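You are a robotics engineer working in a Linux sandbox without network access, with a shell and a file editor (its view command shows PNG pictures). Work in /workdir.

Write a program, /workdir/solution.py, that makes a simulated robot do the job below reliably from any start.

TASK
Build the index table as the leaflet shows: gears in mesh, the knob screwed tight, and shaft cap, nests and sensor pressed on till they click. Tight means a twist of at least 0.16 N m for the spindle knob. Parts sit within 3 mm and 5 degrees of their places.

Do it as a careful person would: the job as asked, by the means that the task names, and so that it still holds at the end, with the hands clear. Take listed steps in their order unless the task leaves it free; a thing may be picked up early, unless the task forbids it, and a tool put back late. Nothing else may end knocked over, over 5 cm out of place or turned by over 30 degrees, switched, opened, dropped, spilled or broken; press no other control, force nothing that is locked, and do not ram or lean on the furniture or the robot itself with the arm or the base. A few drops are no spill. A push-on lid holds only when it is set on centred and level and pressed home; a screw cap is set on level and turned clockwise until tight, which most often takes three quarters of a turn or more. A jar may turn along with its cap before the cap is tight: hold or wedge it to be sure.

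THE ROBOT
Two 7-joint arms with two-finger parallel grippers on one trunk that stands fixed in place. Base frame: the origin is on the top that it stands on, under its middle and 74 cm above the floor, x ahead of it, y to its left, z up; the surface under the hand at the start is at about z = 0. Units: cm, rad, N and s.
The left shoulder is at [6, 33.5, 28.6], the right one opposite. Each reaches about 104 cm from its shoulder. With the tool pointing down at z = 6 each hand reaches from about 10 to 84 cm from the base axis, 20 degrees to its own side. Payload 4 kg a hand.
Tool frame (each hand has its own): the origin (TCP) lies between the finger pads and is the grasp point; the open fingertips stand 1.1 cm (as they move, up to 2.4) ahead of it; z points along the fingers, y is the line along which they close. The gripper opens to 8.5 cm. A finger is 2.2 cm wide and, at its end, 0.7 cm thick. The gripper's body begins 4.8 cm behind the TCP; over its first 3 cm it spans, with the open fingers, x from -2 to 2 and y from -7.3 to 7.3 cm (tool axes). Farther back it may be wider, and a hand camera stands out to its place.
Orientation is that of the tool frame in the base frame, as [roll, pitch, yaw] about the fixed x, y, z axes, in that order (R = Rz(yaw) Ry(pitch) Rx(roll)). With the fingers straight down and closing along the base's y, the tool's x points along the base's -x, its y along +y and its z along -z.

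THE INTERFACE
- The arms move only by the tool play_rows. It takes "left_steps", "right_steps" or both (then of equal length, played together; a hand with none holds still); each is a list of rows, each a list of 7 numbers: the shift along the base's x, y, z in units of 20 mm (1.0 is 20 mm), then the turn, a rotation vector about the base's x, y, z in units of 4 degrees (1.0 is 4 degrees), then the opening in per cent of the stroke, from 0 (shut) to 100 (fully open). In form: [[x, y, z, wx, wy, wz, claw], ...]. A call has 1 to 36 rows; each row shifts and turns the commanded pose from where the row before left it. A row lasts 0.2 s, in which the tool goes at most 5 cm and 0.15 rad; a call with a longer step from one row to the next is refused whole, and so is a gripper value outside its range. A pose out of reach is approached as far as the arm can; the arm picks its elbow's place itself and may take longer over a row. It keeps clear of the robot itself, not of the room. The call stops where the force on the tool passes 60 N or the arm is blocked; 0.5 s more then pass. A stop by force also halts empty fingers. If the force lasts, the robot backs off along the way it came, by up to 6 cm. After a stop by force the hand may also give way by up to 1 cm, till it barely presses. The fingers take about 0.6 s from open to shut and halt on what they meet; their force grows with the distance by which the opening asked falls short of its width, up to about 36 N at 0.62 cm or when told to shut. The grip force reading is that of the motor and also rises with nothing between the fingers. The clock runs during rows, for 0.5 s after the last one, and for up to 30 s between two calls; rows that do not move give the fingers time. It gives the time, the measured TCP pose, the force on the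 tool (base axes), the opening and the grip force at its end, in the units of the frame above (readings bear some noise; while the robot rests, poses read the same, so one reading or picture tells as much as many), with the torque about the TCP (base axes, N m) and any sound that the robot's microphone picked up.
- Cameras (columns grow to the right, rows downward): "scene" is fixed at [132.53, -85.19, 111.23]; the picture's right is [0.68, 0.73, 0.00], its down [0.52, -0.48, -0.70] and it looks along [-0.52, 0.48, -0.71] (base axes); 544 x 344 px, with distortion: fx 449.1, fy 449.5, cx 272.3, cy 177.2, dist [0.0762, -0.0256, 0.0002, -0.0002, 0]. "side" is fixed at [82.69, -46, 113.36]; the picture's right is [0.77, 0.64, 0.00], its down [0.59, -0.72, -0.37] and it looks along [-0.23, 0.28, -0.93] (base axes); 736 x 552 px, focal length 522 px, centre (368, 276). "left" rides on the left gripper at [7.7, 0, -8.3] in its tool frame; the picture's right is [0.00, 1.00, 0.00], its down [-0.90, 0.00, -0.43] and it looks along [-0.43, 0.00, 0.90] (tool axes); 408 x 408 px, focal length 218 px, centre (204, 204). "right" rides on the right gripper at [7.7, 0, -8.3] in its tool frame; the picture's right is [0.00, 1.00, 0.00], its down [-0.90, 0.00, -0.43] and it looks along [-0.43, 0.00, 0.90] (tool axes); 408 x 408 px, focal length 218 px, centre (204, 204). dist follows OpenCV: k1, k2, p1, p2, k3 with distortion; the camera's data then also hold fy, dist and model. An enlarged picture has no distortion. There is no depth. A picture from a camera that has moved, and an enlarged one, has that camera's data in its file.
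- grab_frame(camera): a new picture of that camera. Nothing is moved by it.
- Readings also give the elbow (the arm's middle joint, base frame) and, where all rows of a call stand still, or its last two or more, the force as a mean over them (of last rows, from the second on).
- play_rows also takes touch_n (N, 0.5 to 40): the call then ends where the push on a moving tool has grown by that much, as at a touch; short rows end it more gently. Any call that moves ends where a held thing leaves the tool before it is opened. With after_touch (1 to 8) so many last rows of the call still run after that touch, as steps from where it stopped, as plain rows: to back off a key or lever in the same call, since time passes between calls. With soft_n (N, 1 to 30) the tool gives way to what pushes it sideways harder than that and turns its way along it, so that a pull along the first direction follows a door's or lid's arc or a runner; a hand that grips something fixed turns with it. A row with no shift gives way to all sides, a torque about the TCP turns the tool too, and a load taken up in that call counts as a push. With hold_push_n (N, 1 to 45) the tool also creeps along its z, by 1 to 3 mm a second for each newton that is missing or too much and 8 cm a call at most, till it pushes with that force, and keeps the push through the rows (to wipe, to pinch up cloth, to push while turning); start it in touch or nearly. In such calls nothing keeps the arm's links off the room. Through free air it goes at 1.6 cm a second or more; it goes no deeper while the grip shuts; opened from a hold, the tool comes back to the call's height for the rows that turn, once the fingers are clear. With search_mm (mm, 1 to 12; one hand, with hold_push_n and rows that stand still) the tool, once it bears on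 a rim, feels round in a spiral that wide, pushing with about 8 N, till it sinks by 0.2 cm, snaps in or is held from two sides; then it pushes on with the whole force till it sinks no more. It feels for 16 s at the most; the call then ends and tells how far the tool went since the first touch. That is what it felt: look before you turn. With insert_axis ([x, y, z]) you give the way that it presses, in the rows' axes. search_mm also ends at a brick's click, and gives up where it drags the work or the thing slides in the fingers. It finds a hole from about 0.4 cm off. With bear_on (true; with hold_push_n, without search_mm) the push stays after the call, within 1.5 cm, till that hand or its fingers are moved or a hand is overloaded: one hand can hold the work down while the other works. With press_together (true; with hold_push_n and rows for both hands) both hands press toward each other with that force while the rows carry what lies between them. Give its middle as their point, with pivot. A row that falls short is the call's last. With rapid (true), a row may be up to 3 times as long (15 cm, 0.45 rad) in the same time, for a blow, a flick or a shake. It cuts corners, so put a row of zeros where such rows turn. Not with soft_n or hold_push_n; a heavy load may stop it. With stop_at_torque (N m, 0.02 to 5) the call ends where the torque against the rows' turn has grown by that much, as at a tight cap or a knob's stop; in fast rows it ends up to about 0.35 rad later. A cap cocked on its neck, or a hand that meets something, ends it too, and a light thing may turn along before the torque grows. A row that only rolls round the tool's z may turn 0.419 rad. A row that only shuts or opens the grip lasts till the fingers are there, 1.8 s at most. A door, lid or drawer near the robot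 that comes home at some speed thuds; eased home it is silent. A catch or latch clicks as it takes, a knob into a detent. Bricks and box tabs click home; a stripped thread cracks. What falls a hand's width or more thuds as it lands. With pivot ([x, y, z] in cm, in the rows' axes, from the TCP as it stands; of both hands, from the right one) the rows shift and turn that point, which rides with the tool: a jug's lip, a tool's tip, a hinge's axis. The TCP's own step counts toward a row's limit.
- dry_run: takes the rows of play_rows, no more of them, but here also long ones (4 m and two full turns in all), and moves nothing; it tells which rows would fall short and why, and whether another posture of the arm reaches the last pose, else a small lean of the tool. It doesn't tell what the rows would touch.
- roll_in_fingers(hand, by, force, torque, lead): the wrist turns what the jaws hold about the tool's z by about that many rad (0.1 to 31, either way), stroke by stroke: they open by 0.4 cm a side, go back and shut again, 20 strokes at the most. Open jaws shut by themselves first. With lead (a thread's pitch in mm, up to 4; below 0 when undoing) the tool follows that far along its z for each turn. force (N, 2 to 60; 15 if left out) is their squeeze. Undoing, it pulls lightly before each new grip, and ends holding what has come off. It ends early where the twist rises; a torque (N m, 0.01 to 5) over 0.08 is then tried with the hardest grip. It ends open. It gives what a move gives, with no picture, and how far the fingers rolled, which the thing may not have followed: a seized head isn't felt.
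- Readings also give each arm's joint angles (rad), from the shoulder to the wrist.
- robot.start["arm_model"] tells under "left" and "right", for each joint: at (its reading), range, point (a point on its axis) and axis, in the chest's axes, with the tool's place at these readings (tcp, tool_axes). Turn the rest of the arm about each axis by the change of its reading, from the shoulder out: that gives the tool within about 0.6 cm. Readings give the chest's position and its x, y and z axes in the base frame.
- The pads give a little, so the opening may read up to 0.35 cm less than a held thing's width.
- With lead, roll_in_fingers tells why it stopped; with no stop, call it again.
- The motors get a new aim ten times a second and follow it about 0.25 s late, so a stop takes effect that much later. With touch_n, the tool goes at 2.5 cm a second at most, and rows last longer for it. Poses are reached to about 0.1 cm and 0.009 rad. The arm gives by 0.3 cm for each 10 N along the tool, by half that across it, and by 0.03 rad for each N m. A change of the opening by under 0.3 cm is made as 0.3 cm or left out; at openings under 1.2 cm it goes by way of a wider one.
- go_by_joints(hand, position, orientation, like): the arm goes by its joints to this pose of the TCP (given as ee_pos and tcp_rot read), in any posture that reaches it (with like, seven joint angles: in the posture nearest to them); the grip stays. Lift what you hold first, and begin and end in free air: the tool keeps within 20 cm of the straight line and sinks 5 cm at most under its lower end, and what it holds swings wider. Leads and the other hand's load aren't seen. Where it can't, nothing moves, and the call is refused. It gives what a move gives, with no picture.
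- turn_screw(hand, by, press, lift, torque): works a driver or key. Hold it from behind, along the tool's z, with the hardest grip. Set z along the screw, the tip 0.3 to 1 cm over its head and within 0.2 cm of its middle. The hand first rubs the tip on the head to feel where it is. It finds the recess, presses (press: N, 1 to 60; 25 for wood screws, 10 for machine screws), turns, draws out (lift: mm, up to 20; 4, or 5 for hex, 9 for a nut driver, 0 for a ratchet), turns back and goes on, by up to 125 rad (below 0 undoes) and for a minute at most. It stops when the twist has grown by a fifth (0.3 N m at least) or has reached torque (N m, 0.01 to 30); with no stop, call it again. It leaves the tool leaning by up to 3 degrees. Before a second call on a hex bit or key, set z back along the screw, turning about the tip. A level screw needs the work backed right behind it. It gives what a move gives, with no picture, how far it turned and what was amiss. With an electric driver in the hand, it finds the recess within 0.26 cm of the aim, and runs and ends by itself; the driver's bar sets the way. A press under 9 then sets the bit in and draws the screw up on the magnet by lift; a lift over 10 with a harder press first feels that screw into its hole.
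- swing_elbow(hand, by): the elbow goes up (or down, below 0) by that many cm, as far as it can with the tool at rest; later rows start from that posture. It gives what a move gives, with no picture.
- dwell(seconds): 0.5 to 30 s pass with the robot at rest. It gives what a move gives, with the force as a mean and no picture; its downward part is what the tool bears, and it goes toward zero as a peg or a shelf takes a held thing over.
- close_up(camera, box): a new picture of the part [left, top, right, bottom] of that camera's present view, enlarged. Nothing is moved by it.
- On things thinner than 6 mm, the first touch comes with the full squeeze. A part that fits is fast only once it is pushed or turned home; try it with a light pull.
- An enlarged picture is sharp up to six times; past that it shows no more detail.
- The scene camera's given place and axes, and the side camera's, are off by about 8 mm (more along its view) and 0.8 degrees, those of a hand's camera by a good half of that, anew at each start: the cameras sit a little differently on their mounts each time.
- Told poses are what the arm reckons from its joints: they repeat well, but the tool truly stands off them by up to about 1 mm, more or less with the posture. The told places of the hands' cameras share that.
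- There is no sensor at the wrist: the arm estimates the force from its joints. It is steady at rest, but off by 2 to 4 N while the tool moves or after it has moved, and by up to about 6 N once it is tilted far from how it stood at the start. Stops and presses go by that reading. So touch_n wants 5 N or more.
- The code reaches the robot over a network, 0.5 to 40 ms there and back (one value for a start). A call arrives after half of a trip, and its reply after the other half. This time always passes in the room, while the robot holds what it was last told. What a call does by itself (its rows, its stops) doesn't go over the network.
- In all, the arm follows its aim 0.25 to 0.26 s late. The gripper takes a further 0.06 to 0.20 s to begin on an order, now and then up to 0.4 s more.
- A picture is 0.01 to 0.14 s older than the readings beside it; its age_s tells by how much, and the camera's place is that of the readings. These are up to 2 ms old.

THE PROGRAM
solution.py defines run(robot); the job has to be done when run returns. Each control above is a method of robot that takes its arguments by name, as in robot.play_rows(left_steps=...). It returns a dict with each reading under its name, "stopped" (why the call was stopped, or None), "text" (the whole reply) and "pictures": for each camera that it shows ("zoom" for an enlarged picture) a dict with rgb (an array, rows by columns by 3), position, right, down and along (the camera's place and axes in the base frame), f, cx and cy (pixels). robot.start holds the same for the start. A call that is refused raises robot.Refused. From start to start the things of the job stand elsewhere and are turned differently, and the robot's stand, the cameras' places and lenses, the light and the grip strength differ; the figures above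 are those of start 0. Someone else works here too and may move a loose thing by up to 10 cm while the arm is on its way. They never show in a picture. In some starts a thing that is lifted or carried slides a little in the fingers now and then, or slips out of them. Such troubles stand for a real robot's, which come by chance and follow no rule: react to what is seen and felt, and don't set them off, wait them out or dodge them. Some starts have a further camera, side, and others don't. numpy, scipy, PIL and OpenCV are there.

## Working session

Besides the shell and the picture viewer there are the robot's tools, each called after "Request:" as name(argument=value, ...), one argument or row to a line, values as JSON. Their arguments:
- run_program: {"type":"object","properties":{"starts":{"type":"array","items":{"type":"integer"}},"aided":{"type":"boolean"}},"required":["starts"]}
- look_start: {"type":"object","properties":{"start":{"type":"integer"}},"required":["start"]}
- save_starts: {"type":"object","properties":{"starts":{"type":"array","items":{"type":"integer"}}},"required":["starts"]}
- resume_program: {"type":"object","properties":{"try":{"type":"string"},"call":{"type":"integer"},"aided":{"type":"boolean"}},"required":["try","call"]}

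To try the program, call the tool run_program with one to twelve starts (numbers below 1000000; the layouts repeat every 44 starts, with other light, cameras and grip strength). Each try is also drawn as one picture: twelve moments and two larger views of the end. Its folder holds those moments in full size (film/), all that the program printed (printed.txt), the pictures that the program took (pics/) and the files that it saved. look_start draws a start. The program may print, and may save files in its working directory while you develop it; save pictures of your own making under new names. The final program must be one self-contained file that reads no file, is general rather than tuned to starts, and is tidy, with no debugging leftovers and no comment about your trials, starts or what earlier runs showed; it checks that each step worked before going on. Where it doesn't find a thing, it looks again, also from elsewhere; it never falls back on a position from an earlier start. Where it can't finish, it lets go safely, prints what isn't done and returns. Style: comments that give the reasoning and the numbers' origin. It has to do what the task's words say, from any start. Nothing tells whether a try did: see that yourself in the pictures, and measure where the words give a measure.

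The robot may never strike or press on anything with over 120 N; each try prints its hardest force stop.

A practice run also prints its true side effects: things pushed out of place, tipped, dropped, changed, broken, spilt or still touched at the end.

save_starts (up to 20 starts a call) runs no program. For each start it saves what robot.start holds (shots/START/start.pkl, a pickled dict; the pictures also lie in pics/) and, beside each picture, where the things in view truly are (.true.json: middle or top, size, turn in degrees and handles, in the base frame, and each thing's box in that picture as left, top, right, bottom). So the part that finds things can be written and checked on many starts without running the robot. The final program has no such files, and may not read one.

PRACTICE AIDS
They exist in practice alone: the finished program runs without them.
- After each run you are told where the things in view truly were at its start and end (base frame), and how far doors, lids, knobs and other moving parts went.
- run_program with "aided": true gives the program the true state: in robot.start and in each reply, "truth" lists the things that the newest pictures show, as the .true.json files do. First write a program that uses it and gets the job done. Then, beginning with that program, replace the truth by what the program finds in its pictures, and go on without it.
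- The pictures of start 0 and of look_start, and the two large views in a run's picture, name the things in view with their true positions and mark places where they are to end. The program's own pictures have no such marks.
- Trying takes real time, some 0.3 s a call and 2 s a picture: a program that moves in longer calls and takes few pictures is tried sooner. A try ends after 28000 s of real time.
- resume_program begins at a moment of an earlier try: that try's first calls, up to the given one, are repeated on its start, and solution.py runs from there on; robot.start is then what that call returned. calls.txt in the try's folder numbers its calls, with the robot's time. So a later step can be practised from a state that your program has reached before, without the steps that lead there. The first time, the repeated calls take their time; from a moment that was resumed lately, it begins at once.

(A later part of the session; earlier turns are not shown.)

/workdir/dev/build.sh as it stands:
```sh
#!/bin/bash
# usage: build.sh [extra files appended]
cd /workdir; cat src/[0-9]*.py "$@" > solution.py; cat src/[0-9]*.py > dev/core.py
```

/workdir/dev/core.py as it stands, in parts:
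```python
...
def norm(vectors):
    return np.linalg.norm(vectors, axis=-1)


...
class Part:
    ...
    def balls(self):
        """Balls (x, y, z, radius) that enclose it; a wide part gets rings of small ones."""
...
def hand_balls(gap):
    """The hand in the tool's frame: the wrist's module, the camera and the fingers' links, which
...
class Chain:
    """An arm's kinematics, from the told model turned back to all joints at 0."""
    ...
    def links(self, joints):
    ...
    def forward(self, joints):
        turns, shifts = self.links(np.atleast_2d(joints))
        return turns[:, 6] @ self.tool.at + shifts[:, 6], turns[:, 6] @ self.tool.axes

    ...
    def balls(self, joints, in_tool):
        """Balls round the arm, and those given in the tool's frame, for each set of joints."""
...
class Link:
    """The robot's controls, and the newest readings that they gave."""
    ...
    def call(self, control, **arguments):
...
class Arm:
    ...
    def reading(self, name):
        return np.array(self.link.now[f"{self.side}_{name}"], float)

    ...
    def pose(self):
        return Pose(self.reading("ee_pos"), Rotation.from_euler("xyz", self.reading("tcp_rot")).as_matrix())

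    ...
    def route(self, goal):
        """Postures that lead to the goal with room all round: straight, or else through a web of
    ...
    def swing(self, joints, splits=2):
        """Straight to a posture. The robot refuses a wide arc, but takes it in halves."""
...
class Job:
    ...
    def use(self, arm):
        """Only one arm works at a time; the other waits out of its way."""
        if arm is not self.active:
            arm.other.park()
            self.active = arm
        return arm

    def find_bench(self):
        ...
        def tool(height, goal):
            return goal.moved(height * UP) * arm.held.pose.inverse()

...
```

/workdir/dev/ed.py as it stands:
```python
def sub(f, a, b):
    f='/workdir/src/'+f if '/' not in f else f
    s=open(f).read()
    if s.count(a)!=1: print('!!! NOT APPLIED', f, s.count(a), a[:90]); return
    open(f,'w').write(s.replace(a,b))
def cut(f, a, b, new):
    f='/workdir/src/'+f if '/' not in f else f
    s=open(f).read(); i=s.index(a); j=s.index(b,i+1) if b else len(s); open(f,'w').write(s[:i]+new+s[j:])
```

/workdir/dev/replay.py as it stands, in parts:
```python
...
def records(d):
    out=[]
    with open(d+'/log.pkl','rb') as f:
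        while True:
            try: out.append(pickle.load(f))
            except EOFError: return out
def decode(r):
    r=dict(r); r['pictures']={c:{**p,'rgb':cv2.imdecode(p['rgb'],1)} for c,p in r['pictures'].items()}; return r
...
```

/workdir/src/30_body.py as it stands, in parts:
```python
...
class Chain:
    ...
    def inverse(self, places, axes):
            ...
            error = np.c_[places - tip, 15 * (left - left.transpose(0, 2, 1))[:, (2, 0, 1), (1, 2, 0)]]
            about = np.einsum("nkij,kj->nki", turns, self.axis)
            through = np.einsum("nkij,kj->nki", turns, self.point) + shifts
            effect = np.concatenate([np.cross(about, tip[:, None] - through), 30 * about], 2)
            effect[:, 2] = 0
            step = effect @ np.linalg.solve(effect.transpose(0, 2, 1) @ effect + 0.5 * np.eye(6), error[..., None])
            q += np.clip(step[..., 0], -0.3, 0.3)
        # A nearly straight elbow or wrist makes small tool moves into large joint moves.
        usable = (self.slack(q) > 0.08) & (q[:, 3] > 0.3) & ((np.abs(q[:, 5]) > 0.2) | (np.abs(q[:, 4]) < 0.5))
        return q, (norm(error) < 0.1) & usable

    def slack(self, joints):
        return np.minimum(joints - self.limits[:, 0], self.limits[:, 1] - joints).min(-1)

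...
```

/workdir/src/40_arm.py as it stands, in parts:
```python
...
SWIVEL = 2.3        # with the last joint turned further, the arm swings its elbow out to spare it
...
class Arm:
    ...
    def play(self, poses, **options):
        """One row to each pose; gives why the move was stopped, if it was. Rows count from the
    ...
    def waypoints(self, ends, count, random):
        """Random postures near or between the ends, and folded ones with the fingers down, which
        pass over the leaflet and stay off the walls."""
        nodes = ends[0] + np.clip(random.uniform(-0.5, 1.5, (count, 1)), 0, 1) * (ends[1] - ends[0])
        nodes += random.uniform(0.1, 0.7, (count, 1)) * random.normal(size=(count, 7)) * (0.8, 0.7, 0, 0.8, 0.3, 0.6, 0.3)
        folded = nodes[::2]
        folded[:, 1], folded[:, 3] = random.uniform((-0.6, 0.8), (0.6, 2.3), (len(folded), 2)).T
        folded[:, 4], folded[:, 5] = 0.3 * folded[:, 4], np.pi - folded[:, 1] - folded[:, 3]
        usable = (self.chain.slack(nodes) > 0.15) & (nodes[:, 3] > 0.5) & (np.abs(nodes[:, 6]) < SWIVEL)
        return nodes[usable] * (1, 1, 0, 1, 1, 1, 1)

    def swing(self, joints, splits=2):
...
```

```bash
cd /workdir && sed -n 251,440p src/60_job.py; cat dev/x5.py
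```

```text
    def find_peg(self, arm, seat):
        """A nest's place as its peg stands now: the table turns under a light push."""
        guesses = [arm.plate * Pose.flat(0, 0, 0, turn) * seat.pose for turn in span(0.4, 0.01)]
        view = arm.zoom((arm.plate * seat.pose).at, 3.0)
        pose = view.refine(peg_wire, view.search(peg_wire, guesses, 0.16, 0.04), (0.1, 0.1, *[FIXED] * 4))
        if view.support(peg_wire, pose) < SURE - 0.1:
            arm.fail("the nest's peg can't be made out")
        return pose.at

    def inspect(self, arm, seat):
        """The part's pose on its post, in the plate's frame; None if it can't be made out."""
        kind, guess = seat.kind, arm.plate * seat.pose
        view = arm.zoom(Part(kind, guess).middle, kind.radius + kind.height / 2 + 0.7)
        guesses = [guess.moved(height * UP) for height in np.arange(-0.3, 1.3, 0.1)]
        pose = view.search(kind.wire, guesses, 0.2 * (kind is NEST) + 0.05, 0.05)
        if kind.period:
            pose = view.search(kind.wire, pose.spun(span(0.07, 0.01)), 0.1, 0.05)
        pose = view.refine(kind.wire, pose, (0.05, 0.05, 0.2, FIXED, FIXED, 0.05 if kind.period else FIXED))
        return arm.plate.inverse() * pose if view.support(kind.wire, pose) > SURE else None

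    def press_home(self, arm):
        """Push fits take up to 24 N. Whether one has gone home is told by its click."""
        for force in (16, 26, 36):
            if not self.link.snaps:
                arm.play([arm.aim] * 8, hold_push_n=force, insert_axis=[0, 0, -1])
        return self.link.snaps > 0

    def screw_tight(self, arm):
        """0.25 N m leaves a margin over the 0.16 asked for, as the robot only estimates the twist.
        The thread has a lead of 1.25 mm and takes six turns; a call lasts for two of them. A knob
        that binds within three turns, or never does, sits askew and is screwed off again."""
        def roll(by, **options):
            reply = self.link.call("roll_in_fingers", hand=arm.side, by=by, force=30, lead=1.25 * np.sign(by), **options)
            arm.aim = arm.pose
            return abs(reply["fingers rolled"]), reply["stopped"] or ""

        rolled, stopped = 0.0, ""
        while rolled < 70 and not stopped:
            more, stopped = roll(20, torque=0.25)
            rolled += max(more, 1)
        if rolled > 19 and "torque asked for" in stopped:
            return True
        for _ in range(6):
            roll(-20)
            if arm.holds():
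                return False
        raise Trouble("the knob doesn't come off again")

    def set_on(self, arm, seat, turn):
        """Lowers the held part on to its post and brings it home."""
        kind, lowest = seat.kind, BEARING_DROP * (seat.kind is BEARING)
        place = goal = arm.plate * seat.pose * Pose.flat(0, 0, 0, turn)
        post = seat.post_top - seat.pose.at[2]

        def tool(height, goal):
            return goal.moved(height * UP) * arm.held.pose.inverse()

        def height():
            return (place.inverse() * arm.pose * arm.held.pose).at[2]

        arm.approach(Stand(tool(lowest, goal), (CARRY - seat.pose.at[2] - lowest) * UP))
        self.link.snaps = 0
        # If teeth meet teeth, or the square its socket's rim, it is tried a quarter of a tooth to either side.
        for twist in np.array([0, 1, -1]) * {SMALL_GEAR: 0.11, DISC: 0.04}.get(kind, 0):
            goal = place * Pose.flat(0, 0, 0, twist)
            if kind is NEST:
                arm.line(arm.stand.backed(), 2.0)
                goal.at = self.find_peg(arm, seat)
                log("   peg", goal.at - place.at)
            if arm.line(tool(post + 2, goal), 0.5, touch_n=12):
                arm.fail(f"the {kind.name} was stopped above its place")
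            self.check_hold(arm)
            end = tool(lowest + 0.1, goal)
            if arm.rate(end.at, end.axes, 0 * UP, gaps(kind), Part(kind, goal))[0] == -np.inf:
                raise Trouble(f"the {kind.name} can't be set on as it is held")
            arm.line(tool(post + 0.5, goal), 0.7)
            arm.line(tool(lowest or -0.3, goal), 0.25, touch_n=7)
            log("   down %.2f" % height(), arm.reading("wrist_force"), "gap", arm.gap)
            # The knob's thread takes 0.8 above its seat; higher up it stands on the spindle's tip.
            if arm.holds() and not self.link.snaps and height() > lowest + (1.0 if kind is KNOB else SEATED):
                arm.play([arm.aim] * 3, hold_push_n=10, search_mm=3, insert_axis=[0, 0, -1])
                log("   search %.2f" % height(), arm.reading("wrist_force"), "gap", arm.gap)
            if not arm.holds():
                raise Trouble(f"the {kind.name} slipped out")
            if kind in PUSH_FITS:
                home = self.press_home(arm)
            elif kind is KNOB:
                home = height() < 1.1 and self.screw_tight(arm)
            else:
                home = height() < lowest + SEATED
            log("   home", home, "%.2f" % height(), arm.reading("wrist_force"), "gap", arm.gap)
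            if home:
                break
        else:
            arm.fail(f"the {kind.name} doesn't go home")
        if kind is NEST:        # the press turns the table by a degree or so; the nest is the handle to turn it back
            arm.line(tool(0, place), 0.2)
            log("   back", arm.reading("wrist_force"))
        self.let_go(arm)

    def fit(self, seat):
        """One attempt at a step. Gives whether the part is now in its place."""
        kind = self.bench.wanted = seat.kind
        self.search([kind])
        if not self.bench.loose_of(kind):
            raise Missing(f"the {kind.name} can't be found")
        lean, ratings = self.seat_ratings(seat)
        plan = self.direct_plan(kind, lean, ratings)
        if not plan:
            arm, part, grasp, spot = self.moving_plan(kind, list(ratings))
            self.take(arm, part, grasp)
            self.put_down(arm, spot)
            return False
        arm, part, grasp, turn = plan
        self.take(arm, part, grasp)
        self.set_on(arm, seat, turn)
        pose = self.inspect(arm, seat)
        log("   inspect", pose and (pose.at - seat.pose.at, np.degrees(pose.yaw).round(1)))
        if pose and kind is LARGE_GEAR:
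            self.turn = pose.yaw
        self.bench.built.append(Part(kind, self.bench.plate * seat.pose))
        return True

    def seats(self):
        """The leaflet's steps. Each part rests on the one before; the large gear may stand a little turned."""
        yield Seat(BEARING, Pose.flat(0, 0, PLATE_TOP), SPINDLE_TOP)
        yield Seat(LARGE_GEAR, Pose.flat(0, 0, 4.0), SPINDLE_TOP)
        yield Seat(SMALL_GEAR, Pose.flat(*SHAFT, 3.8, -self.turn * LARGE_TEETH / SMALL_TEETH), SHAFT_TOP)
        yield Seat(CAP, Pose.flat(*SHAFT, 5.3), SHAFT_TOP)
        yield Seat(DISC, Pose.flat(0, 0, 7.1, self.turn), SPINDLE_TOP)
        yield Seat(COLLAR, Pose.flat(0, 0, 9.4), SPINDLE_TOP)
        yield Seat(KNOB, Pose.flat(0, 0, 10.45), SPINDLE_TOP)
        for peg in PEGS:
            yield Seat(NEST, Pose.flat(*peg, 7.9), 8.65)
        yield Seat(SENSOR, Pose.flat(*STUD, 3.5), STUD_TOP)

    def recover(self):
        """Backs the hand out of what it was doing, and leaves what it holds on the bench."""
        arm = self.active
        if arm.held:
            arm.play([arm.aim] * 2)         # fingers that have lost their part need time to shut
        if arm.held and not arm.holds():
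            kind, arm.held, self.lost_at = arm.held.kind, None, arm.pose.at
            arm.set_gap(kind.width + OPEN_BY)
        arm.back_out()
        if arm.held:
            # The lean with which it stands upright, or else lies level.
            x, _, z = arm.held.pose.axes[:, 2]
            leans = [lean for lean in wrap(np.arctan2(-x, -z) + ON_SIDE * np.array([0, 1, -1, 2])) if -1.2 < lean < 0.9]
            spot = self.free_spot(arm, arm.held, leans[0], [arm])
            if not spot:
                raise Cramped(f"there is no free spot for the {arm.held.kind.name}")
            self.put_down(arm, spot)

    def step(self, seat):
        """Gives whether the part got to its place."""
        searches = self.bench.squeeze = 0
        for _ in range(TRIES):
            try:
                log("STEP", seat.kind.name, "t", self.link.now["time"])
                self.recover()
                if self.fit(seat):
                    return True
            except Trouble as trouble:
                report(trouble)
                searches += isinstance(trouble, Missing)
                self.bench.squeeze = min(self.bench.squeeze + 0.3 * isinstance(trouble, Cramped), 0.9)
            if searches == 2:
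                break
        return False

    def build(self):
        self.find_bench()
        self.calibrate()
        self.search(KINDS)
        for seat in self.seats():
            if not self.step(seat):
                print("not done:", seat.kind.name)
                break
        self.recover()
        self.active.park()


def run(robot):
    Job(robot).build()


# ======== dev: upsets some parts first, then does the job
_tips_back = tips_back
def upset(job, kind, flip):
    global tips_back
    def plan(part, foot_side):
        best = (-np.inf, None)
        for lean, arm in product((0.8, -0.8, 0.64, -0.96), job.arms):
            q = Part(kind, part.pose * Pose(kind.height * UP, spin((0, 1, 0), np.pi))) if foot_side else part
            job.bench.loose = [p for p in job.bench.loose if p is not part]
            w, g = best_stand(arm, q, lean); job.bench.loose.append(part)
            if w > best[0]: best = (w, (arm, g, lean))
        if best[0] < 0.3: return None
        arm, g, lean = best[1]; held = Part(kind, g.pose.inverse() * part.pose)
        spot = job.free_spot(arm, held, lean - np.sign(lean) * ON_SIDE, [arm])
        return spot and (arm, g, spot)
    def move(part, arm, g, spot):
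        job.use(arm).set_gap(kind.width + OPEN_BY); arm.approach(g)
        seen, fit = match_part(arm.zoom(part.middle, kind.reach + 1), part, 0.8)
        log('UPSET look #%d' % _n[0], kind.name, round(part.tilt, 1), 'fit %.2f' % fit, seen.spot - part.spot, seen.pose.yaw - part.pose.yaw)
        if fit > .5:
            held = g.pose.inverse() * part.pose; part.pose = kind.resting(seen.spot, seen.pose.yaw if part.tilt else part.pose.yaw, part.tilt); g.pose = part.pose * held.inverse()
        arm.line(g.pose, 0.5, touch_n=10); job.bench.forget(part); arm.set_gap(0)
        arm.held = Part(kind, arm.pose.inverse() * part.pose); arm.held.pose.at[1] = 0
        log('   gap', arm.gap); arm.back_out(); job.put_down(arm, spot); part = job.bench.loose[-1]
        seen, fit = match_part(arm.zoom(part.middle, kind.reach + 1), part, 0.8)
        log('UPSET after #%d' % _n[0], kind.name, round(part.tilt, 1), 'fit %.2f' % fit, seen.spot - part.spot, seen.pose.yaw - part.pose.yaw)
        if fit > .5: part.pose = seen.pose
        return part
    tips_back = lambda part, lean: abs(lean) > 0.6
    try:
        for part in job.bench.loose_of(kind):
            p = plan(part, False)
            if p: break
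        else: return log('UPSET impossible', kind.name)
        part = move(part, *p)
        p = flip and plan(part, True)
        if p: part = move(part, *p)
        return part
    except Trouble as t: log('UPSET trouble', t); job.recover()
    finally: tips_back = _tips_back
def build(self):
    self.find_bench(); self.calibrate(); self.search(KINDS)
    flip = int(self.link.robot.start['left_ee_pos'][0] * 100) % 2
    log('FLIP', flip)
    parts = [upset(self, k, f) for k, f in ((CAP, flip), (KNOB, 1 - flip), (NEST, flip), (SENSOR, 0), ([COLLAR, BEARING][flip], 1))]
    for seat in self.seats():
        for p in parts:
            if p and p.kind is seat.kind and p in self.bench.loose: self.bench.forget(p); self.lost_at = p.spot
        if not self.step(seat): log('NOT DONE', seat.kind.name); break
    self.recover(); self.active.park()
Job.build = build
```

```bash
cd /workdir/dev && cat calls.py pic.py sum.py; OMP_NUM_THREADS=1 python calls.py ../runs/014_start26 258 270 2>&1 | cut -c1-420; ls ../runs/014_start26 ../runs/014_start26/film
```

```text
import sys,numpy as np
from replay import records
np.set_printoptions(precision=2,suppress=True,linewidth=200)
L=records('../runs/'+sys.argv[1]); L=[x for x in L if not isinstance(x[2],str)]
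for i in range(int(sys.argv[2]),int(sys.argv[3])+1):
    n,k,r=L[i]; s=k.get('hand') or k.get('camera') or ('left' if 'left_steps' in k else 'right'); rows=k.get(s+'_steps',[])
    print(i,n[:6],s[0],len(rows) or '',rows and round(rows[-1][6]) or '',r.get('time'),r.get(s+'_ee_pos'),r.get(s+'_tcp_rot'),r.get(s+'_finger_gap'),r.get(s+'_grip_force'),r.get(s+'_wrist_force'),(r['stopped'] or '')[:30])
"""pic.py RUN call... : writes the pictures of these calls to dev/p/"""
import sys,cv2,os,numpy as np
from replay import records,decode
L=[x for x in records('../runs/'+sys.argv[1]) if not isinstance(x[2],str)]; os.makedirs('p',exist_ok=True)
for i in map(int,sys.argv[2:]):
    for c,p in decode(L[i][2])['pictures'].items(): cv2.imwrite('p/%d.png'%i,(255*(p['rgb'][...,::-1]/255)**.7).astype(np.uint8))
"""sum.py RUNDIR... : the unusual lines of each try's dev.txt"""
import sys,re,os
for d in sys.argv[1:]:
    print('==',os.path.basename(d.rstrip('/')), open(d+'/printed.txt').read().replace('\n',' | ')[:200] if os.path.exists(d+'/printed.txt') else '')
    step='';last=None;n=0
    for l in open(d+'/dev.txt'):
        l=l.rstrip()
        if l.startswith('STEP'): step=l[5:]; continue
        if 'blob' in l or 'nearer' in l or 'changed by as much' in l and 'heard' not in l: continue
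        if re.search(r'heard: snap$|torque asked for$|home True|down ',l): continue
        if 'hold #' in l:
            v=[float(x) for x in re.findall(r'-?\d+\.\d*',l.split('[',1)[1])]
            if max(map(abs,v[:3]))<.25 and max(map(abs,v[3:6]))<1.5: continue
        if 'inspect' in l and 'None' not in l:
            v=[float(x) for x in re.findall(r'-?\d+\.\d*',l.split('[',1)[1])]
            if max(map(abs,v[:3]))<.22: continue
        if 'fingers rolled' in l and 'stopped' not in l: continue
        l=re.sub(r"\{.*?\}",'',l); l=re.sub(r'\s+',' ',l)
        print('  [%s]%s'%(step.replace('position ','').replace('spindle ',''),l[:int(os.environ.get('W',170))]))
258 close_ l   None None None None None None 
259 close_ l   None None None None None None 
260 play_r l 18 34 571.1 [40.78, -8.16, 2.85] [3.14, 0.478, -1.545] 2.91 0.1 [-0.1, -0.1, 0.5] 
261 play_r l 1  572.2 [40.77, -8.14, 2.84] [3.14, 0.483, -1.544] 1.76 23.2 [1.1, -1.2, 0.5] 
262 play_r l 5  573.8 [40.77, -8.21, 11.84] [3.14, 0.483, -1.544] 1.76 23.1 [0.4, -0.1, -0.2] 
263 go_by_ l   579.9 [44.86, -8.24, 44.82] [-3.11, -1.119, -0.855] 1.76 23.2 [-15.3, -21.6, 4.3] 
264 go_by_ l   580.7 [28.72, -18.45, 45.57] [3.128, -1.106, -1.143] 1.76 23.3 [-57.2, -11.3, -4.7] stopped (left hand): the force
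265 play_r l 2  581.7 [24.0, -23.51, 49.78] [2.789, -1.039, -1.017] 1.76 22.6 [-46.4, -34.2, 16.5] stopped in row 1 (left hand): 
266 go_by_ l   584.7 [50.21, -13.84, 27.63] [-2.615, -0.969, -1.548] 1.76 22.2 [1.4, -0.8, 0.8] 
267 go_by_ l   588.2 [34.62, -7.53, 11.26] [3.138, -1.088, -1.567] 1.76 23.0 [1.2, -2.6, 0.6] 
268 play_r l 14  591.5 [34.63, -7.54, 4.55] [3.14, -1.088, -1.569] 1.76 23.0 [-0.1, -1.4, -1.1] 
269 play_r l 11  594.5 [34.65, -7.57, 2.37] [3.14, -1.087, -1.567] 1.76 22.3 [0.2, -2.9, -0.1] stopped in row 11 (left hand):
270 play_r l 1 34 595.5 [34.64, -7.57, 2.36] [3.14, -1.087, -1.567] 2.88 0.1 [0.1, -3.0, -0.8] 
../runs/014_start26:
calls.txt
dev.txt
film
film.png
log.pkl
pics
printed.txt
solution.py

../runs/014_start26/film:
00_0s.png
01_42s.png
02_70s.png
03_110s.png
04_139s.png
05_181s.png
06_232s.png
07_297s.png
08_374s.png
09_523s.png
10_652s.png
11_786s.png
```

```bash
cd /workdir/dev && cat replay.py | head -60; cat > q1.py <<'E'
import sys,numpy as np
from replay import records,decode
import core as C
np.set_printoptions(precision=2,suppress=True,linewidth=200)
L=[x for x in records('../runs/014_start26') if not isinstance(x[2],str)]
for i in range(262,267):
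    n,k,r=L[i]; print(i,n,k.get('like') and np.array(k['like']),'\n  ',r['left_joint angles'],r['left_elbow'],r['right_ee_pos'],r['right_joint angles'],r['right_wrist_force'])
    print('   ',[l for l in r['text'].split('\n') if not l.startswith(('time', 'left_', 'right_', 'chest'))])
st=L[0][2]; ch=C.Chain(st,'left'); cr=C.Chain(st,'right')
for i in (263,264,265):
    r=L[i][2]; b=ch.balls(np.array(r['left_joint angles']),C.hand_balls(1.8))[0]; print(i); print(b[11:26])
E
OMP_NUM_THREADS=1 python q1.py; grep -n "" ../runs/014_start26/dev.txt | sed -n '/#25[0-9]/,/#270/p' | cut -c1-300 | head -20
```

```text
"""replay.py RUNDIR : runs the current solution.py against a recorded try (pictures drawn to dev/draw)."""
import sys,os,pickle,cv2,runpy,shutil,numpy as np
def records(d):
    out=[]
    with open(d+'/log.pkl','rb') as f:
        while True:
            try: out.append(pickle.load(f))
            except EOFError: return out
def decode(r):
    r=dict(r); r['pictures']={c:{**p,'rgb':cv2.imdecode(p['rgb'],1)} for c,p in r['pictures'].items()}; return r
class End(BaseException): pass
class Robot:
    class Refused(Exception): pass
    def __init__(s,d): s.log=records(d); s.start=decode(s.log[0][2]); s.i=0
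    def __getattr__(s,name):
        def f(**k):
            s.i+=1
            if s.i>=len(s.log): raise End('end of log')
            n,a,r=s.log[s.i]
            if n!=name: raise End(f'diverged at {s.i}: {name} instead of {n}')
            if isinstance(r,str): raise s.Refused(r)
            return decode(r)
        return f
if __name__=='__main__':
    os.environ['REPLAY']='1'
    if 'NODRAW' not in os.environ:
        D=os.environ['DRAW']=os.environ.get('DRAWDIR','/workdir/dev/draw'); shutil.rmtree(D,True); os.makedirs(D)
    try: runpy.run_path(sys.argv[2] if len(sys.argv)>2 else '/workdir/solution.py')['run'](Robot(sys.argv[1]))
    except End as e: print(e)
262 play_rows None 
   [1.002, 1.037, -0.005, 0.881, 0.244, 1.644, 0.504] [26.02, 2.81, 49.99] [16.86, -60.98, 24.02] [-1.038, 0.063, 0.176, 2.028, -0.012, 1.054, 0.024] [0.7, -0.6, -2.3]
    ["left joints allow a turn about the tool's z of: [2.793, -4.014]"]
263 go_by_joints [ 0.77 -0.01 -0.    1.99 -0.17  0.04  0.19] 
   [0.613, 0.002, -0.19, 1.972, -0.311, 0.051, 0.333] [6.31, 33.49, 70.69] [16.84, -61.0, 23.99] [-1.038, 0.063, 0.176, 2.028, -0.01, 1.054, 0.023] [-0.1, -1.2, -2.0]
    []
264 go_by_joints [ 1.02  0.84  0.    2.44  0.02 -1.23  0.  ] 
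   [0.757, -0.009, -0.38, 1.944, -0.208, 0.101, 0.204] [5.98, 33.8, 70.72] [16.89, -60.92, 24.01] [-1.038, 0.065, 0.176, 2.028, -0.012, 1.054, 0.023] [-0.4, -1.0, -1.9]
    ['stops so far: 1, the hardest at 72 N', 'stopped (left hand): the force on the tool passed its limit at 72 N (the readings are from after the stop); the commanded pose is now the measured one']
265 play_rows None 
   [0.651, 0.065, -0.504, 1.71, -0.614, 0.386, 0.536] [8.29, 32.0, 70.59] [16.93, -60.94, 24.05] [-1.037, 0.061, 0.175, 2.028, -0.01, 1.056, 0.019] [0.1, -0.6, -2.9]
    ["left joints allow a turn about the tool's z of: [4.189, -3.491]", 'stops so far: 2, the hardest at 72 N', 'stopped in row 1 (left hand): the force on the tool passed its limit at 68 N (the readings are from after the stop); the commanded pose is now the measured one']
266 go_by_joints [ 0.54  0.45 -0.25  2.    0.27 -0.35  0.26] 
   [0.524, 0.449, -0.272, 2.004, 0.25, -0.349, 0.281] [21.99, 24.41, 66.61] [16.92, -60.93, 24.06] [-1.037, 0.063, 0.176, 2.028, -0.012, 1.056, 0.021] [-0.4, -0.2, -1.5]
    ['stops so far: 2, the hardest at 72 N']
263
[[ 5.9  33.09 70.7   7.6 ]
 [ 9.97 28.88 68.17  6.6 ]
 [14.44 24.25 65.42  5.2 ]
 [19.21 19.29 62.45  4.6 ]
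 [22.73 15.65 60.29  5.4 ]
 [25.98 12.27 58.29  6.4 ]
 [28.99  9.04 56.15  5.4 ]
 [32.05  5.75 53.97  4.2 ]
 [34.83  2.78 52.05  4.2 ]
 [37.59 -0.19 50.08  4.2 ]
 [39.73 -2.49 48.56  3.9 ]
 [39.3   2.06 56.57  2.3 ]
 [37.09  0.03 56.54  2.3 ]
 [34.88 -2.   56.5   2.3 ]
 [41.32 -4.58 56.83  2.4 ]]
264
[[  5.47  33.62  70.69   7.6 ]
 [  7.97  28.23  68.39   6.6 ]
 [ 10.73  22.3   65.89   5.2 ]
 [ 13.67  15.95  63.2    4.6 ]
 [ 15.84  11.29  61.23   5.4 ]
 [ 17.84   6.97  59.41   6.4 ]
 [ 19.6    2.95  57.22   5.4 ]
 [ 21.39  -1.15  54.98   4.2 ]
 [ 23.01  -4.85  53.     4.2 ]
 [ 24.62  -8.54  50.98   4.2 ]
 [ 25.87 -11.4   49.42   3.9 ]
 [ 27.12  -6.97  57.42   2.3 ]
 [ 24.37  -8.19  57.44   2.3 ]
 [ 21.63  -9.4   57.47   2.3 ]
 [ 26.9  -13.91  57.67   2.4 ]]
265
[[  7.82  31.8   70.65   7.6 ]
 [ 10.3   26.08  69.37   6.6 ]
 [ 13.04  19.78  68.01   5.2 ]
 [ 15.96  13.04  66.49   4.6 ]
 [ 18.11   8.09  65.42   5.4 ]
 [ 20.1    3.51  64.43   6.4 ]
 [ 20.74  -0.76  62.09   5.4 ]
 [ 21.39  -5.11  59.71   4.2 ]
 [ 22.02  -9.05  57.63   4.2 ]
 [ 22.61 -12.97  55.49   4.2 ]
 [ 23.07 -16.01  53.83   3.9 ]
 [ 26.4  -11.85  61.37   2.3 ]
 [ 23.53 -12.57  61.89   2.3 ]
 [ 20.67 -13.29  62.41   2.3 ]
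 [ 25.05 -18.65  61.86   2.4 ]]
76:   #251 t=553.4 play_rows {'touch_n': 6} stopped in row 11 (left hand): the force on the tool changed by as much as was asked; the commanded pose now lies on the row's line, as far along as the tool got
77:STEP shaft cap t 555.9
78:  blob #258 grey [ 2.59 29.91] w 2.6 -> None
79:   #264 t=580.7 go_by_joints {'hand': 'left'} stops so far: 1, the hardest at 72 N | stopped (left hand): the force on the tool passed its limit at 72 N (the readings are from after the stop); the commanded pose is now the measured one
80:  TROUBLE the left arm was stopped on its way: stopped (left hand): the force on the tool passed its limit at 72 N (the readings are from after the stop); the commanded pose is now the measured one
81:STEP shaft cap t 580.7
82:   #265 t=581.7 play_rows {} stops so far: 2, the hardest at 72 N | stopped in row 1 (left hand): the force on the tool passed its limit at 68 N (the readings are from after the stop); the commanded pose is now the measured one
83:   REFUSED go_by_joints it found no way there; nothing moved
84:   #266 t=584.7 go_by_joints {'hand': 'left'} stops so far: 2, the hardest at 72 N
85:   #267 t=588.2 go_by_joints {'hand': 'left'} stops so far: 2, the hardest at 72 N
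86:   #268 t=591.5 play_rows {'touch_n': 10} stops so far: 2, the hardest at 72 N
87:   #269 t=594.5 play_rows {'touch_n': 6} stops so far: 2, the hardest at 72 N | stopped in row 11 (left hand): the force on the tool changed by as much as was asked; the commanded pose now lies on the row's line, as far along as the tool got
88:   #270 t=595.5 play_rows {} stops so far: 2, the hardest at 72 N
```

View /workdir/runs/014_start26/film/09_523s.png

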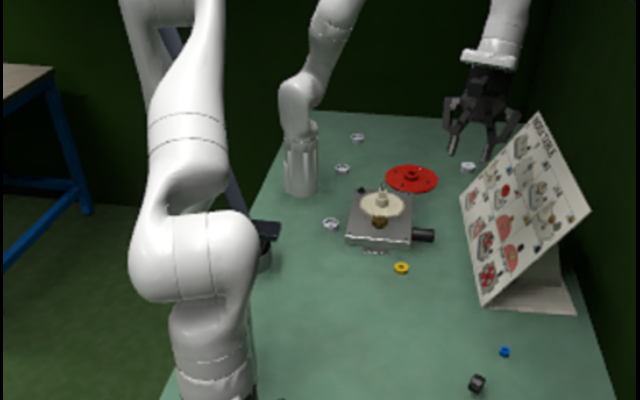

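```bash
cd /workdir/dev && cat > q2.py <<'E'
import sys,glob,numpy as np
from replay import records,decode
import core as C
np.set_printoptions(precision=2,suppress=True,linewidth=200)
def jac(ch,q):
    turns,shifts=ch.links(q[None]); tip=turns[:,6]@ch.tool.at+shifts[:,6]
    about=np.einsum("nkij,kj->nki",turns,ch.axis); through=np.einsum("nkij,kj->nki",turns,ch.point)+shifts
    return np.concatenate([np.cross(about,tip[:,None]-through)/100,about],2)[0]
rows=[]
for d in sorted(glob.glob('../runs/01[0-4]*')):
    L=[x for x in records(d) if not isinstance(x[2],str)]
    ch={s:C.Chain(L[0][2],s) for s in('left','right')}
    for i,(n,k,r) in enumerate(L):
        if n=='go_by_joints' or (d.endswith('014_start26') and i==265):
            s=k.get('hand','left'); q=np.array(r[s+'_joint angles']); J=jac(ch[s],q)
            gain=np.linalg.norm(np.linalg.pinv(J)[:3],2)
            rows.append((gain,np.linalg.norm(r[s+'_wrist_force']),*q,np.abs(q-np.array(k.get('like',q))).max()))
R=np.array(rows); print(len(R))
for lo,hi in((0,4),(4,5),(5,6),(6,8),(8,10),(10,14),(14,20),(20,1000)):
    m=(R[:,0]>=lo)&(R[:,0]<hi)
    if m.any(): print(lo,hi,m.sum(),'force med %.1f max %.1f'%(np.median(R[m,1]),R[m,1].max()))
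print(R[np.argsort(-R[:,0])[:12]]); print(R[np.argsort(-R[:,1])[:8]])
E
OMP_NUM_THREADS=1 python q2.py
```

```text
Traceback (most recent call last):
  File "/workdir/dev/q2.py", line 11, in <module>
    L=[x for x in records(d) if not isinstance(x[2],str)]
                  ~~~~~~~^^^
  File "/workdir/dev/replay.py", line 5, in records
    with open(d+'/log.pkl','rb') as f:
         ~~~~^^^^^^^^^^^^^^^^^^^
FileNotFoundError: [Errno 2] No such file or directory: '../runs/012_start84/log.pkl'
```

```bash
cd /workdir/dev && sed -i "s#for d in sorted(glob.glob('../runs/01\[0-4\]\*')):#for d in sorted(p[:-8] for p in glob.glob('../runs/01[0-4]*/log.pkl')):#" q2.py && OMP_NUM_THREADS=1 python q2.py; df -h /workdir | tail -1; du -sh ../runs
```

```text
1408
4 5 631 force med 1.7 max 6.2
5 6 418 force med 1.9 max 6.8
6 8 191 force med 2.0 max 6.9
8 10 72 force med 2.2 max 5.0
10 14 40 force med 2.5 max 60.0
14 20 31 force med 2.5 max 5.3
20 1000 25 force med 2.8 max 58.5
[[106.36   3.41   0.75   0.04   0.     2.02  -0.61  -0.     0.8    0.03]
 [ 87.64  26.82   0.61   0.    -0.19   1.97  -0.31   0.05   0.33   0.19]
 [ 71.1    2.06  -0.38   0.02  -0.04   2.2    0.72  -0.07  -0.22   0.05]
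 [ 70.9    5.35  -0.25   0.11  -0.05   1.99  -1.06  -0.01   0.25   0.06]
 [ 61.95   1.77  -0.15   0.12   0.02   2.3   -1.01   0.04   0.21   0.03]
 [ 58.19   4.24  -0.87   0.06   0.11   2.19   0.87  -0.07   0.1    0.06]
 [ 51.4    3.19   0.82   0.08   0.02   2.1    0.69  -0.05   0.12   0.09]
 [ 50.77   2.07  -0.24   0.04  -0.     2.07   0.92  -0.09  -0.26   0.01]
 [ 47.07  58.49   0.76  -0.01  -0.38   1.94  -0.21   0.1    0.2    1.33]
 [ 46.21   1.76  -0.32   0.1    0.06   1.95   0.79  -0.04  -0.37   0.06]
 [ 44.8    4.19  -0.48   0.05   0.01   2.19   0.53  -0.09  -0.22   0.04]
 [ 39.3    3.72   1.39   0.31   0.01   2.32  -1.18  -0.07   1.44   0.02]]
[[12.19 59.96  0.65  0.07 -0.5   1.71 -0.61  0.39  0.54  0.  ]
 [47.07 58.49  0.76 -0.01 -0.38  1.94 -0.21  0.1   0.2   1.33]
 [87.64 26.82  0.61  0.   -0.19  1.97 -0.31  0.05  0.33  0.19]
 [ 6.66  6.94 -0.21  0.45 -0.    1.58 -0.92  0.61  1.31  0.01]
 [ 5.7   6.79  0.54  0.65 -0.02  1.3  -0.    1.2  -0.01  0.26]
 [ 5.06  6.68  0.62  0.4  -0.    1.52 -0.05  1.05 -0.01  0.01]
 [ 5.82  6.26  2.55  0.47 -0.06  2.37  0.46  1.11  0.05  0.06]
 [ 4.58  6.2   0.3   0.17 -0.01  2.08  0.    0.9  -0.3   0.01]]
/dev/vda        252G  3.1G   79G   4% /
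1.1G	../runs
```

```bash
cd /workdir && cat > dev/x6.py <<'E'


def build(self):
    self.find_bench(); L,R=self.arms
    self.use(L)
    def show(t):
        print(t, self.link.now['time'], L.pose.at, L.joints, L.reading('wrist_force'), L.reading('ft_torque'), (self.link.now.get('stopped') or '')[:40])
    a=np.array([1.002, 1.037, -0.005, 0.881, 0.244, 1.644, 0.504]); w=np.array([0.77,-0.01,0,1.99,-0.17,0.04,0.19])
    for p in L.route(a): L.swing(p)
    show('a'); print('asked', L.chain.forward(w)[0])
    try: L.swing(w)
    except Trouble as t: print(t)
    show('w')
    for i in range(4): self.link.call('dwell',seconds=0.5); show('dwell')
    self.link.call('grab_frame',camera='scene')
    try: L.swing(np.array([1.02,0.84,0,2.44,0.02,-1.23,0]))
    except Trouble as t: print(t)
    show('g')
Job.build=build
E
dev/build.sh dev/wrap.py dev/x6.py
```

```text
(no output)
```

Request:
run_program(
  starts=[26],
)

```text
start 26: the program ran to its end; ended at 37 s after 9 calls; force stops 0; side effects: none; picture: runs/015_start26/film.png
truly, at the start (base frame, cm): bearing middle [42.9, 8.1, 0.5], turned 79.0 degrees; large gear middle [38.4, -14.5, 2.6], turned 48.0 degrees; small gear middle [8.7, 22.5, 0.7], turned -60.0 degrees; index disc middle [36.2, 42.6, 1.2], turned -117.0 degrees; collar middle [35.2, 2.8, 0.5], turned 133.0 degrees; shaft cap middle [25.9, -23.5, 0.7], turned 105.0 degrees; spindle knob middle [15.4, -18.9, 1.0], turned -73.0 degrees; position sensor middle [23.8, -6.6, 2.3], turned -70.0 degrees; workpiece nest middle [16.7, 15.8, 0.9], turned -76.0 degrees; workpiece nest middle [15.8, 43.5, 0.9], turned 69.0 degrees; workpiece nest middle [18.1, 63.4, 0.9], turned -94.0 degrees; workpiece nest middle [32.9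, 63.6, 0.9], turned -112.0 degrees; leaflet middle [60.4, 14.8, 13.3], turned -86.0 degrees
truly, at the end (base frame, cm): bearing middle [42.9, 8.1, 0.5], turned 79.0 degrees; large gear middle [38.4, -14.5, 2.6], turned 48.0 degrees; small gear middle [8.7, 22.5, 0.7], turned -60.0 degrees; index disc middle [36.2, 42.6, 1.2], turned -117.0 degrees; collar middle [35.2, 2.8, 0.5], turned 133.0 degrees; shaft cap middle [25.9, -23.5, 0.7], turned 105.0 degrees; spindle knob middle [15.4, -18.9, 1.0], turned -73.0 degrees; position sensor middle [23.8, -6.6, 2.3], turned -70.0 degrees; workpiece nest middle [16.7, 15.8, 0.9], turned -76.0 degrees; workpiece nest middle [15.8, 43.5, 0.9], turned 69.0 degrees; workpiece nest middle [18.1, 63.4, 0.9], turned -94.0 degrees; workpiece nest middle [32.9, 63.6, 0.9], turned -112.0 degrees; leaflet middle [60.4, 14.8, 13.3], turned -86.0 degrees
a 23.0 [40.74 -8.23 11.84] [ 0.99  1.03 -0.02  0.88  0.25  1.64  0.5 ] [ 0.4 -1.4 -1.3] [ 0.19 -0.04 -0.07] 
asked [[46.18 -6.47 44.72]]
w 28.4 [46.16 -6.46 44.76] [ 0.72 -0.01 -0.06  1.99 -0.14  0.04  0.16] [ 0.2 -1.3 -1.1] [ 0.04 -0.14  0.36] 
dwell 29.4 [46.17 -6.49 44.71] [ 0.72 -0.01 -0.06  1.99 -0.14  0.04  0.16] [ 0.1 -1.3 -1.2] [ 0.05 -0.14  0.39] 
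dwell 30.4 [46.17 -6.49 44.73] [ 0.72 -0.01 -0.06  1.99 -0.14  0.04  0.16] [ 0.2 -1.2 -1.2] [ 0.02 -0.13  0.37] 
dwell 31.4 [46.17 -6.49 44.72] [ 0.72 -0.01 -0.06  1.99 -0.14  0.04  0.16] [ 0.1 -1.3 -1.2] [ 0.03 -0.13  0.38] 
dwell 32.5 [46.17 -6.49 44.72] [ 0.72 -0.01 -0.06  1.99 -0.14  0.04  0.16] [ 0.2 -1.3 -1.2] [ 0.04 -0.15  0.38] 
g 36.9 [ 33.86 -13.82  11.29] [ 1.01  0.84 -0.03  2.44  0.   -1.22  0.02] [ 1.1 -1.5  1.3] [0.22 0.25 0.37] 
real 38 cpu 7 rss 216
```

```bash
cd /workdir && sed -n '259,267p' runs/014_start26/calls.txt | cut -c1-200; cat > dev/x7.py <<'E'


def run(robot):
    link=Link(robot)
    def show(t):
        n=link.now; print(t, n['time'], n['left_ee_pos'], n['left_joint angles'], n['left_wrist_force'], n['left_ft_torque'], n['left_finger_gap'], (n.get('stopped') or '')[:40])
    show('a')
    link.call('go_by_joints', **ARGS); show('w')
    for i in range(6): link.call('dwell',seconds=0.5); show('dwell')
    link.call('grab_frame',camera='scene'); link.call('grab_frame',camera='left')
E
cd dev; python - <<'E' >> x7.py
from replay import records
L=[x for x in records('../runs/014_start26') if not isinstance(x[2],str)]
print('ARGS =',L[263][1])
E
cd ..; tail -1 dev/x7.py; dev/build.sh dev/x7.py
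```

```text
259 566.8 s close_up
260 571.1 s play_rows
261 572.2 s play_rows
262 573.8 s play_rows
263 579.9 s go_by_joints
264 580.7 s go_by_joints
265 581.7 s play_rows
266 584.7 s go_by_joints
267 588.2 s go_by_joints
ARGS = {'hand': 'left', 'position': [46.33893882831583, -6.411049826597768, 44.44411468129554], 'like': [0.7676192618062522, -0.005236160710313187, -0.0, 1.9917027440309323, -0.16633152508982388, 0.03672622669569495, 0.1893688537837635], 'orientation': [-3.0997194992335895, -1.1183151463363015, -0.8213932244469215]}
```

Request:
resume_program(
  try="014_start26",
  call=262,
)

```text
start 26: the program ran to its end; ended at 585 s after 9 calls; force stops 0; side effects: index retainer is still touched; picture: runs/016_start26/film.png
truly, at the start (base frame, cm): bearing middle [42.9, 8.1, 0.5], turned 79.0 degrees; large gear middle [38.4, -14.5, 2.6], turned 48.0 degrees; small gear middle [8.7, 22.5, 0.7], turned -60.0 degrees; index disc middle [36.2, 42.6, 1.2], turned -117.0 degrees; collar middle [35.2, 2.8, 0.5], turned 133.0 degrees; shaft cap middle [25.9, -23.5, 0.7], turned 105.0 degrees; spindle knob middle [15.4, -18.9, 1.0], turned -73.0 degrees; position sensor middle [23.8, -6.6, 2.3], turned -70.0 degrees; workpiece nest middle [16.7, 15.8, 0.9], turned -76.0 degrees; workpiece nest middle [15.8, 43.5, 0.9], turned 69.0 degrees; workpiece nest middle [18.1, 63.4, 0.9], turned -94.0 degrees; workpiece nest middle [32.9, 63.6, 0.9], turned -112.0 degrees; leaflet middle [60.4, 14.8, 13.3], turned -86.0 degrees
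truly, at the end (base frame, cm): bearing middle [29.0, 22.0, 3.5], turned 55.0 degrees; large gear middle [29.1, 22.0, 6.6], turned 90.0 degrees; small gear middle [29.0, 14.6, 4.5], turned 13.0 degrees; index disc middle [36.2, 42.6, 1.2], turned -117.0 degrees; collar middle [35.2, 2.8, 0.5], turned 133.0 degrees; shaft cap middle [47.8, -7.8, 42.8], turned -143.0 degrees; spindle knob middle [49.9, -27.4, 1.6], turned -120.0 degrees; position sensor middle [55.6, -36.4, 0.9], turned -59.0 degrees; workpiece nest middle [16.7, 15.8, 0.9], turned -76.0 degrees; workpiece nest middle [15.8, 43.5, 0.9], turned 69.0 degrees; workpiece nest middle [18.1, 63.4, 0.9], turned -94.0 degrees; workpiece nest middle [52.5, 50.5, 0.9], turned 26.0 degrees; leaflet middle [60.4, 14.8, 13.3], turned -86.0 degrees
a 573.0 [40.77, -8.17, 11.83] [1.004, 1.037, -0.002, 0.881, 0.243, 1.644, 0.501] [0.5, -1.3, -1.1] [0.27, -0.04, -0.06] 1.76 
w 579.0 [46.37, -6.4, 44.45] [0.576, 0.002, -0.19, 1.984, -0.26, 0.04, 0.284] [1.3, -0.2, 0.5] [0.13, -0.01, 0.05] 1.76 
dwell 580.0 [46.34, -6.45, 44.45] [0.576, 0.002, -0.19, 1.984, -0.26, 0.04, 0.284] [1.3, -0.3, -0.3] [0.13, 0.01, 0.07] 1.76 
dwell 581.0 [46.34, -6.45, 44.45] [0.576, 0.002, -0.19, 1.984, -0.26, 0.04, 0.284] [1.3, -0.3, -0.3] [0.12, -0.01, 0.08] 1.76 
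dwell 582.1 [46.34, -6.45, 44.45] [0.576, 0.002, -0.19, 1.984, -0.26, 0.04, 0.284] [1.3, -0.3, -0.3] [0.14, 0.0, 0.08] 1.76 
dwell 583.1 [46.34, -6.45, 44.45] [0.576, 0.002, -0.19, 1.984, -0.26, 0.04, 0.284] [1.3, -0.4, -0.3] [0.14, -0.01, 0.08] 1.76 
dwell 584.1 [46.34, -6.45, 44.45] [0.576, 0.002, -0.19, 1.984, -0.26, 0.04, 0.284] [1.3, -0.3, -0.3] [0.13, 0.01, 0.09] 1.76 
dwell 585.1 [46.34, -6.45, 44.45] [0.576, 0.002, -0.19, 1.984, -0.26, 0.04, 0.284] [1.3, -0.3, -0.3] [0.14, 0.0, 0.07] 1.76
```

```bash
cd /workdir && PYTHONPATH=dev python - <<'E'
from ed import *
sub('src/40_arm.py','''        usable = (self.chain.slack(nodes) > 0.15) & (nodes[:, 3] > 0.5) & (np.abs(nodes[:, 6]) < SWIVEL)
''','''        usable = (self.chain.slack(nodes) > 0.15) & (nodes[:, 3] > 0.5) & (np.abs(nodes[:, 6]) < SWIVEL)
        usable &= np.abs(nodes[:, 5]) > 0.4     # it isn't to halt with two of the wrist's axes in line
''')
sub('src/30_body.py','''        usable = (self.slack(q) > 0.08) & (q[:, 3] > 0.3) & ((np.abs(q[:, 5]) > 0.2) | (np.abs(q[:, 4]) < 0.5))
''','''        straight = (np.abs(q[:, 5]) < 0.2) & ((np.abs(q[:, 4]) > 0.5) | (np.abs(q[:, 1]) < 0.4))
        usable = (self.slack(q) > 0.08) & (q[:, 3] > 0.3) & ~straight
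''')
sub('src/60_job.py','''            arm.play([arm.aim] * 2)         # fingers''','''            self.link.call("dwell", seconds=0.5)        # fingers''')
E
grep -H "UPSET" runs/014_*/dev.txt | sed 's#runs/014_start##; s#/dev.txt##' | cut -c1-110
```

```text
1:UPSET look #48 shaft cap 0.0 fit 0.98 [-0.17  0.08 -0.  ] 2.666903369782031e-11
1:UPSET after #59 shaft cap 1.6 fit 0.91 [-0.09 -0.07  0.  ] -0.04564432924336126
1:UPSET look #64 spindle knob 0.0 fit 0.74 [-0.03  0.02 -0.  ] 4.013390164459824e-10
1:UPSET trouble the spindle knob didn't get down to the bench
1:UPSET look #80 nest 0.0 fit 0.92 [-0.07  0.03  0.  ] -2.3125712621587794e-11
1:UPSET trouble the left arm was stopped on its way: stopped (left hand): the held thing left the tool; the co
1:UPSET look #90 position sensor 0.0 fit 0.81 [-0.19  0.12  0.  ] -6.684874893960487e-11
1:UPSET after #101 position sensor 1.6 fit 0.66 [-0.03 -0.18 -0.  ] -0.006345909791392046
1:UPSET look #105 collar 0.0 fit 0.99 [-0.09  0.06  0.  ] -1.2737203203414563e-10
1:UPSET after #117 collar 1.6 fit 0.95 [ 0.08  0.06 -0.  ] 0.001465790873488082
26:UPSET look #49 shaft cap 0.0 fit 0.98 [-0.15  0.12 -0.  ] 1.8388327362413156e-11
26:UPSET after #59 shaft cap 1.6 fit 0.60 [0.14 0.15 0.  ] 0.0021586356745122437
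26:UPSET look #64 shaft cap 1.6 fit 0.69 [ 0.09 -0.05 -0.  ] -0.0009311001735139435
26:UPSET after #76 shaft cap 3.1 fit 0.93 [0.05 0.   0.  ] 3.276667825957702e-11
26:UPSET look #80 spindle knob 0.0 fit 0.85 [-0.08 -0.03  0.  ] -5.326930620483139e-11
26:UPSET after #91 spindle knob 1.6 fit 0.61 [ 0.07  0.05 -0.  ] -0.00025969480766852016
26:UPSET look #95 nest 0.0 fit 0.91 [-0.03 -0.03  0.  ] 1.672574767815617e-10
26:UPSET after #106 nest 1.6 fit 0.82 [0.1  0.16 0.  ] 0.0035417872438716635
26:UPSET look #111 nest 1.6 fit 0.58 [0.03 0.02 0.  ] -0.0006976056301395417
26:UPSET after #123 nest 3.1 fit 0.92 [0.11 0.1  0.  ] -2.3859136888404464e-10
26:UPSET look #127 position sensor 0.0 fit 0.78 [-0.14  0.04 -0.  ] -2.1442757413854898e-11
26:UPSET after #139 position sensor 1.6 fit 0.73 [-0.02  0.04 -0.  ] 0.016121946648568475
26:UPSET look #143 bearing 0.0 fit 0.97 [-0.04 -0.02 -0.  ] -2.52810795845913e-10
26:UPSET after #156 bearing 1.6 fit 0.86 [ 0.05 -0.37  0.  ] 0.009378755279375817
26:UPSET look #160 bearing 1.6 fit 0.78 [0.02 0.04 0.  ] 0.005001781039549069
26:UPSET after #170 bearing 3.1 fit 0.98 [0.07 0.14 0.  ] -7.702505300244411e-12
3:UPSET look #49 shaft cap 0.0 fit 0.96 [ 0.08 -0.    0.  ] 8.301981473506888e-12
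3:UPSET after #61 shaft cap 1.6 fit 0.63 [0.06 0.19 0.  ] -0.011460687583987994
3:UPSET look #65 spindle knob 0.0 fit 0.86 [ 0.02 -0.09 -0.  ] -2.1307831095521853e-10
3:UPSET after #76 spindle knob 1.6 fit 0.59 [-0.06 -0.08  0.  ] -0.0069208329032290905
3:UPSET look #81 nest 0.0 fit 0.91 [ 0.03 -0.03  0.  ] -1.2424403187927817e-09
3:UPSET after #93 nest 1.6 fit 0.86 [-0.13  0.07  0.  ] 0.010947359872055973
3:UPSET look #98 position sensor 0.0 fit 0.75 [-0.03  0.03  0.  ] -7.716684197191776e-11
3:UPSET after #108 position sensor 1.6 fit 0.73 [-0.05 -0.01 -0.  ] 0.0008330502846702892
3:UPSET look #112 bearing 0.0 fit 0.91 [-0.12 -0.21  0.  ] -2.447703075512399e-10
3:UPSET after #124 bearing 1.6 fit 0.80 [ 0.1  -0.18  0.  ] -0.009736776976885686
8:UPSET look #61 shaft cap 0.0 fit 0.88 [-0.07  0.08 -0.  ] 1.3365223276379445e-10
8:UPSET after #73 shaft cap 1.6 fit 0.93 [ 0.01  0.03 -0.  ] -0.0017263758497783055
8:UPSET look #78 spindle knob 0.0 fit 0.87 [-0.04 -0.07 -0.  ] -4.7109935582803465e-11
8:UPSET after #89 spindle knob 1.6 fit 0.45 [ 0.4 -0.  -0. ] -0.0024910271967972797
8:UPSET look #94 nest 0.0 fit 0.97 [-0.02  0.03  0.  ] 2.1191081355549412e-10
8:UPSET after #105 nest 1.6 fit 0.26 [ 0.74  0.65 -0.  ] 0.018537210909292057
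8:UPSET look #110 position sensor 0.0 fit 0.85 [-0.11 -0.11  0.  ] -4.626460975407221e-11
8:UPSET after #120 position sensor 1.6 fit 0.54 [-0.15 -0.18 -0.  ] -0.007184876519218175
8:UPSET look #125 bearing 0.0 fit 0.84 [-0.2  -0.02  0.  ] 1.0902249301835398e-09
8:UPSET after #136 bearing 1.6 fit 0.00 [-0.    0.14 -0.  ] -6.273327734776662
```

```bash
cd /workdir/dev && cat > mont.py <<'E'
"""mont.py cols size RUN:call ... -> a.png"""
import sys,cv2,numpy as np
from replay import records,decode
cols,S=int(sys.argv[1]),int(sys.argv[2]); cache={}; ims=[]
for a in sys.argv[3:]:
    run,i=a.split(':')
    if run not in cache: cache[run]=[x for x in records('../runs/'+run) if not isinstance(x[2],str)]
    p=list(decode(cache[run][int(i)][2])['pictures'].values())[0]
    im=cv2.resize((255*(p['rgb'][...,::-1]/255)**.6).astype(np.uint8),(S,S),interpolation=cv2.INTER_AREA); cv2.putText(im,a[4:].replace('start',''),(3,14),0,.5,(0,255,255),1); ims.append(im)
while len(ims)%cols: ims.append(0*ims[0])
cv2.imwrite('a.png',np.vstack([np.hstack(ims[i:i+cols]) for i in range(0,len(ims),cols)]))
E
python mont.py 5 300 014_start26:91 014_start3:76 014_start8:89 014_start26:156 014_start8:136 014_start26:160 014_start26:106 014_start26:111 014_start8:105 014_start26:123 014_start1:101 014_start8:120 014_start26:59 014_start26:76 014_start26:170
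```

```text
(no output)
```

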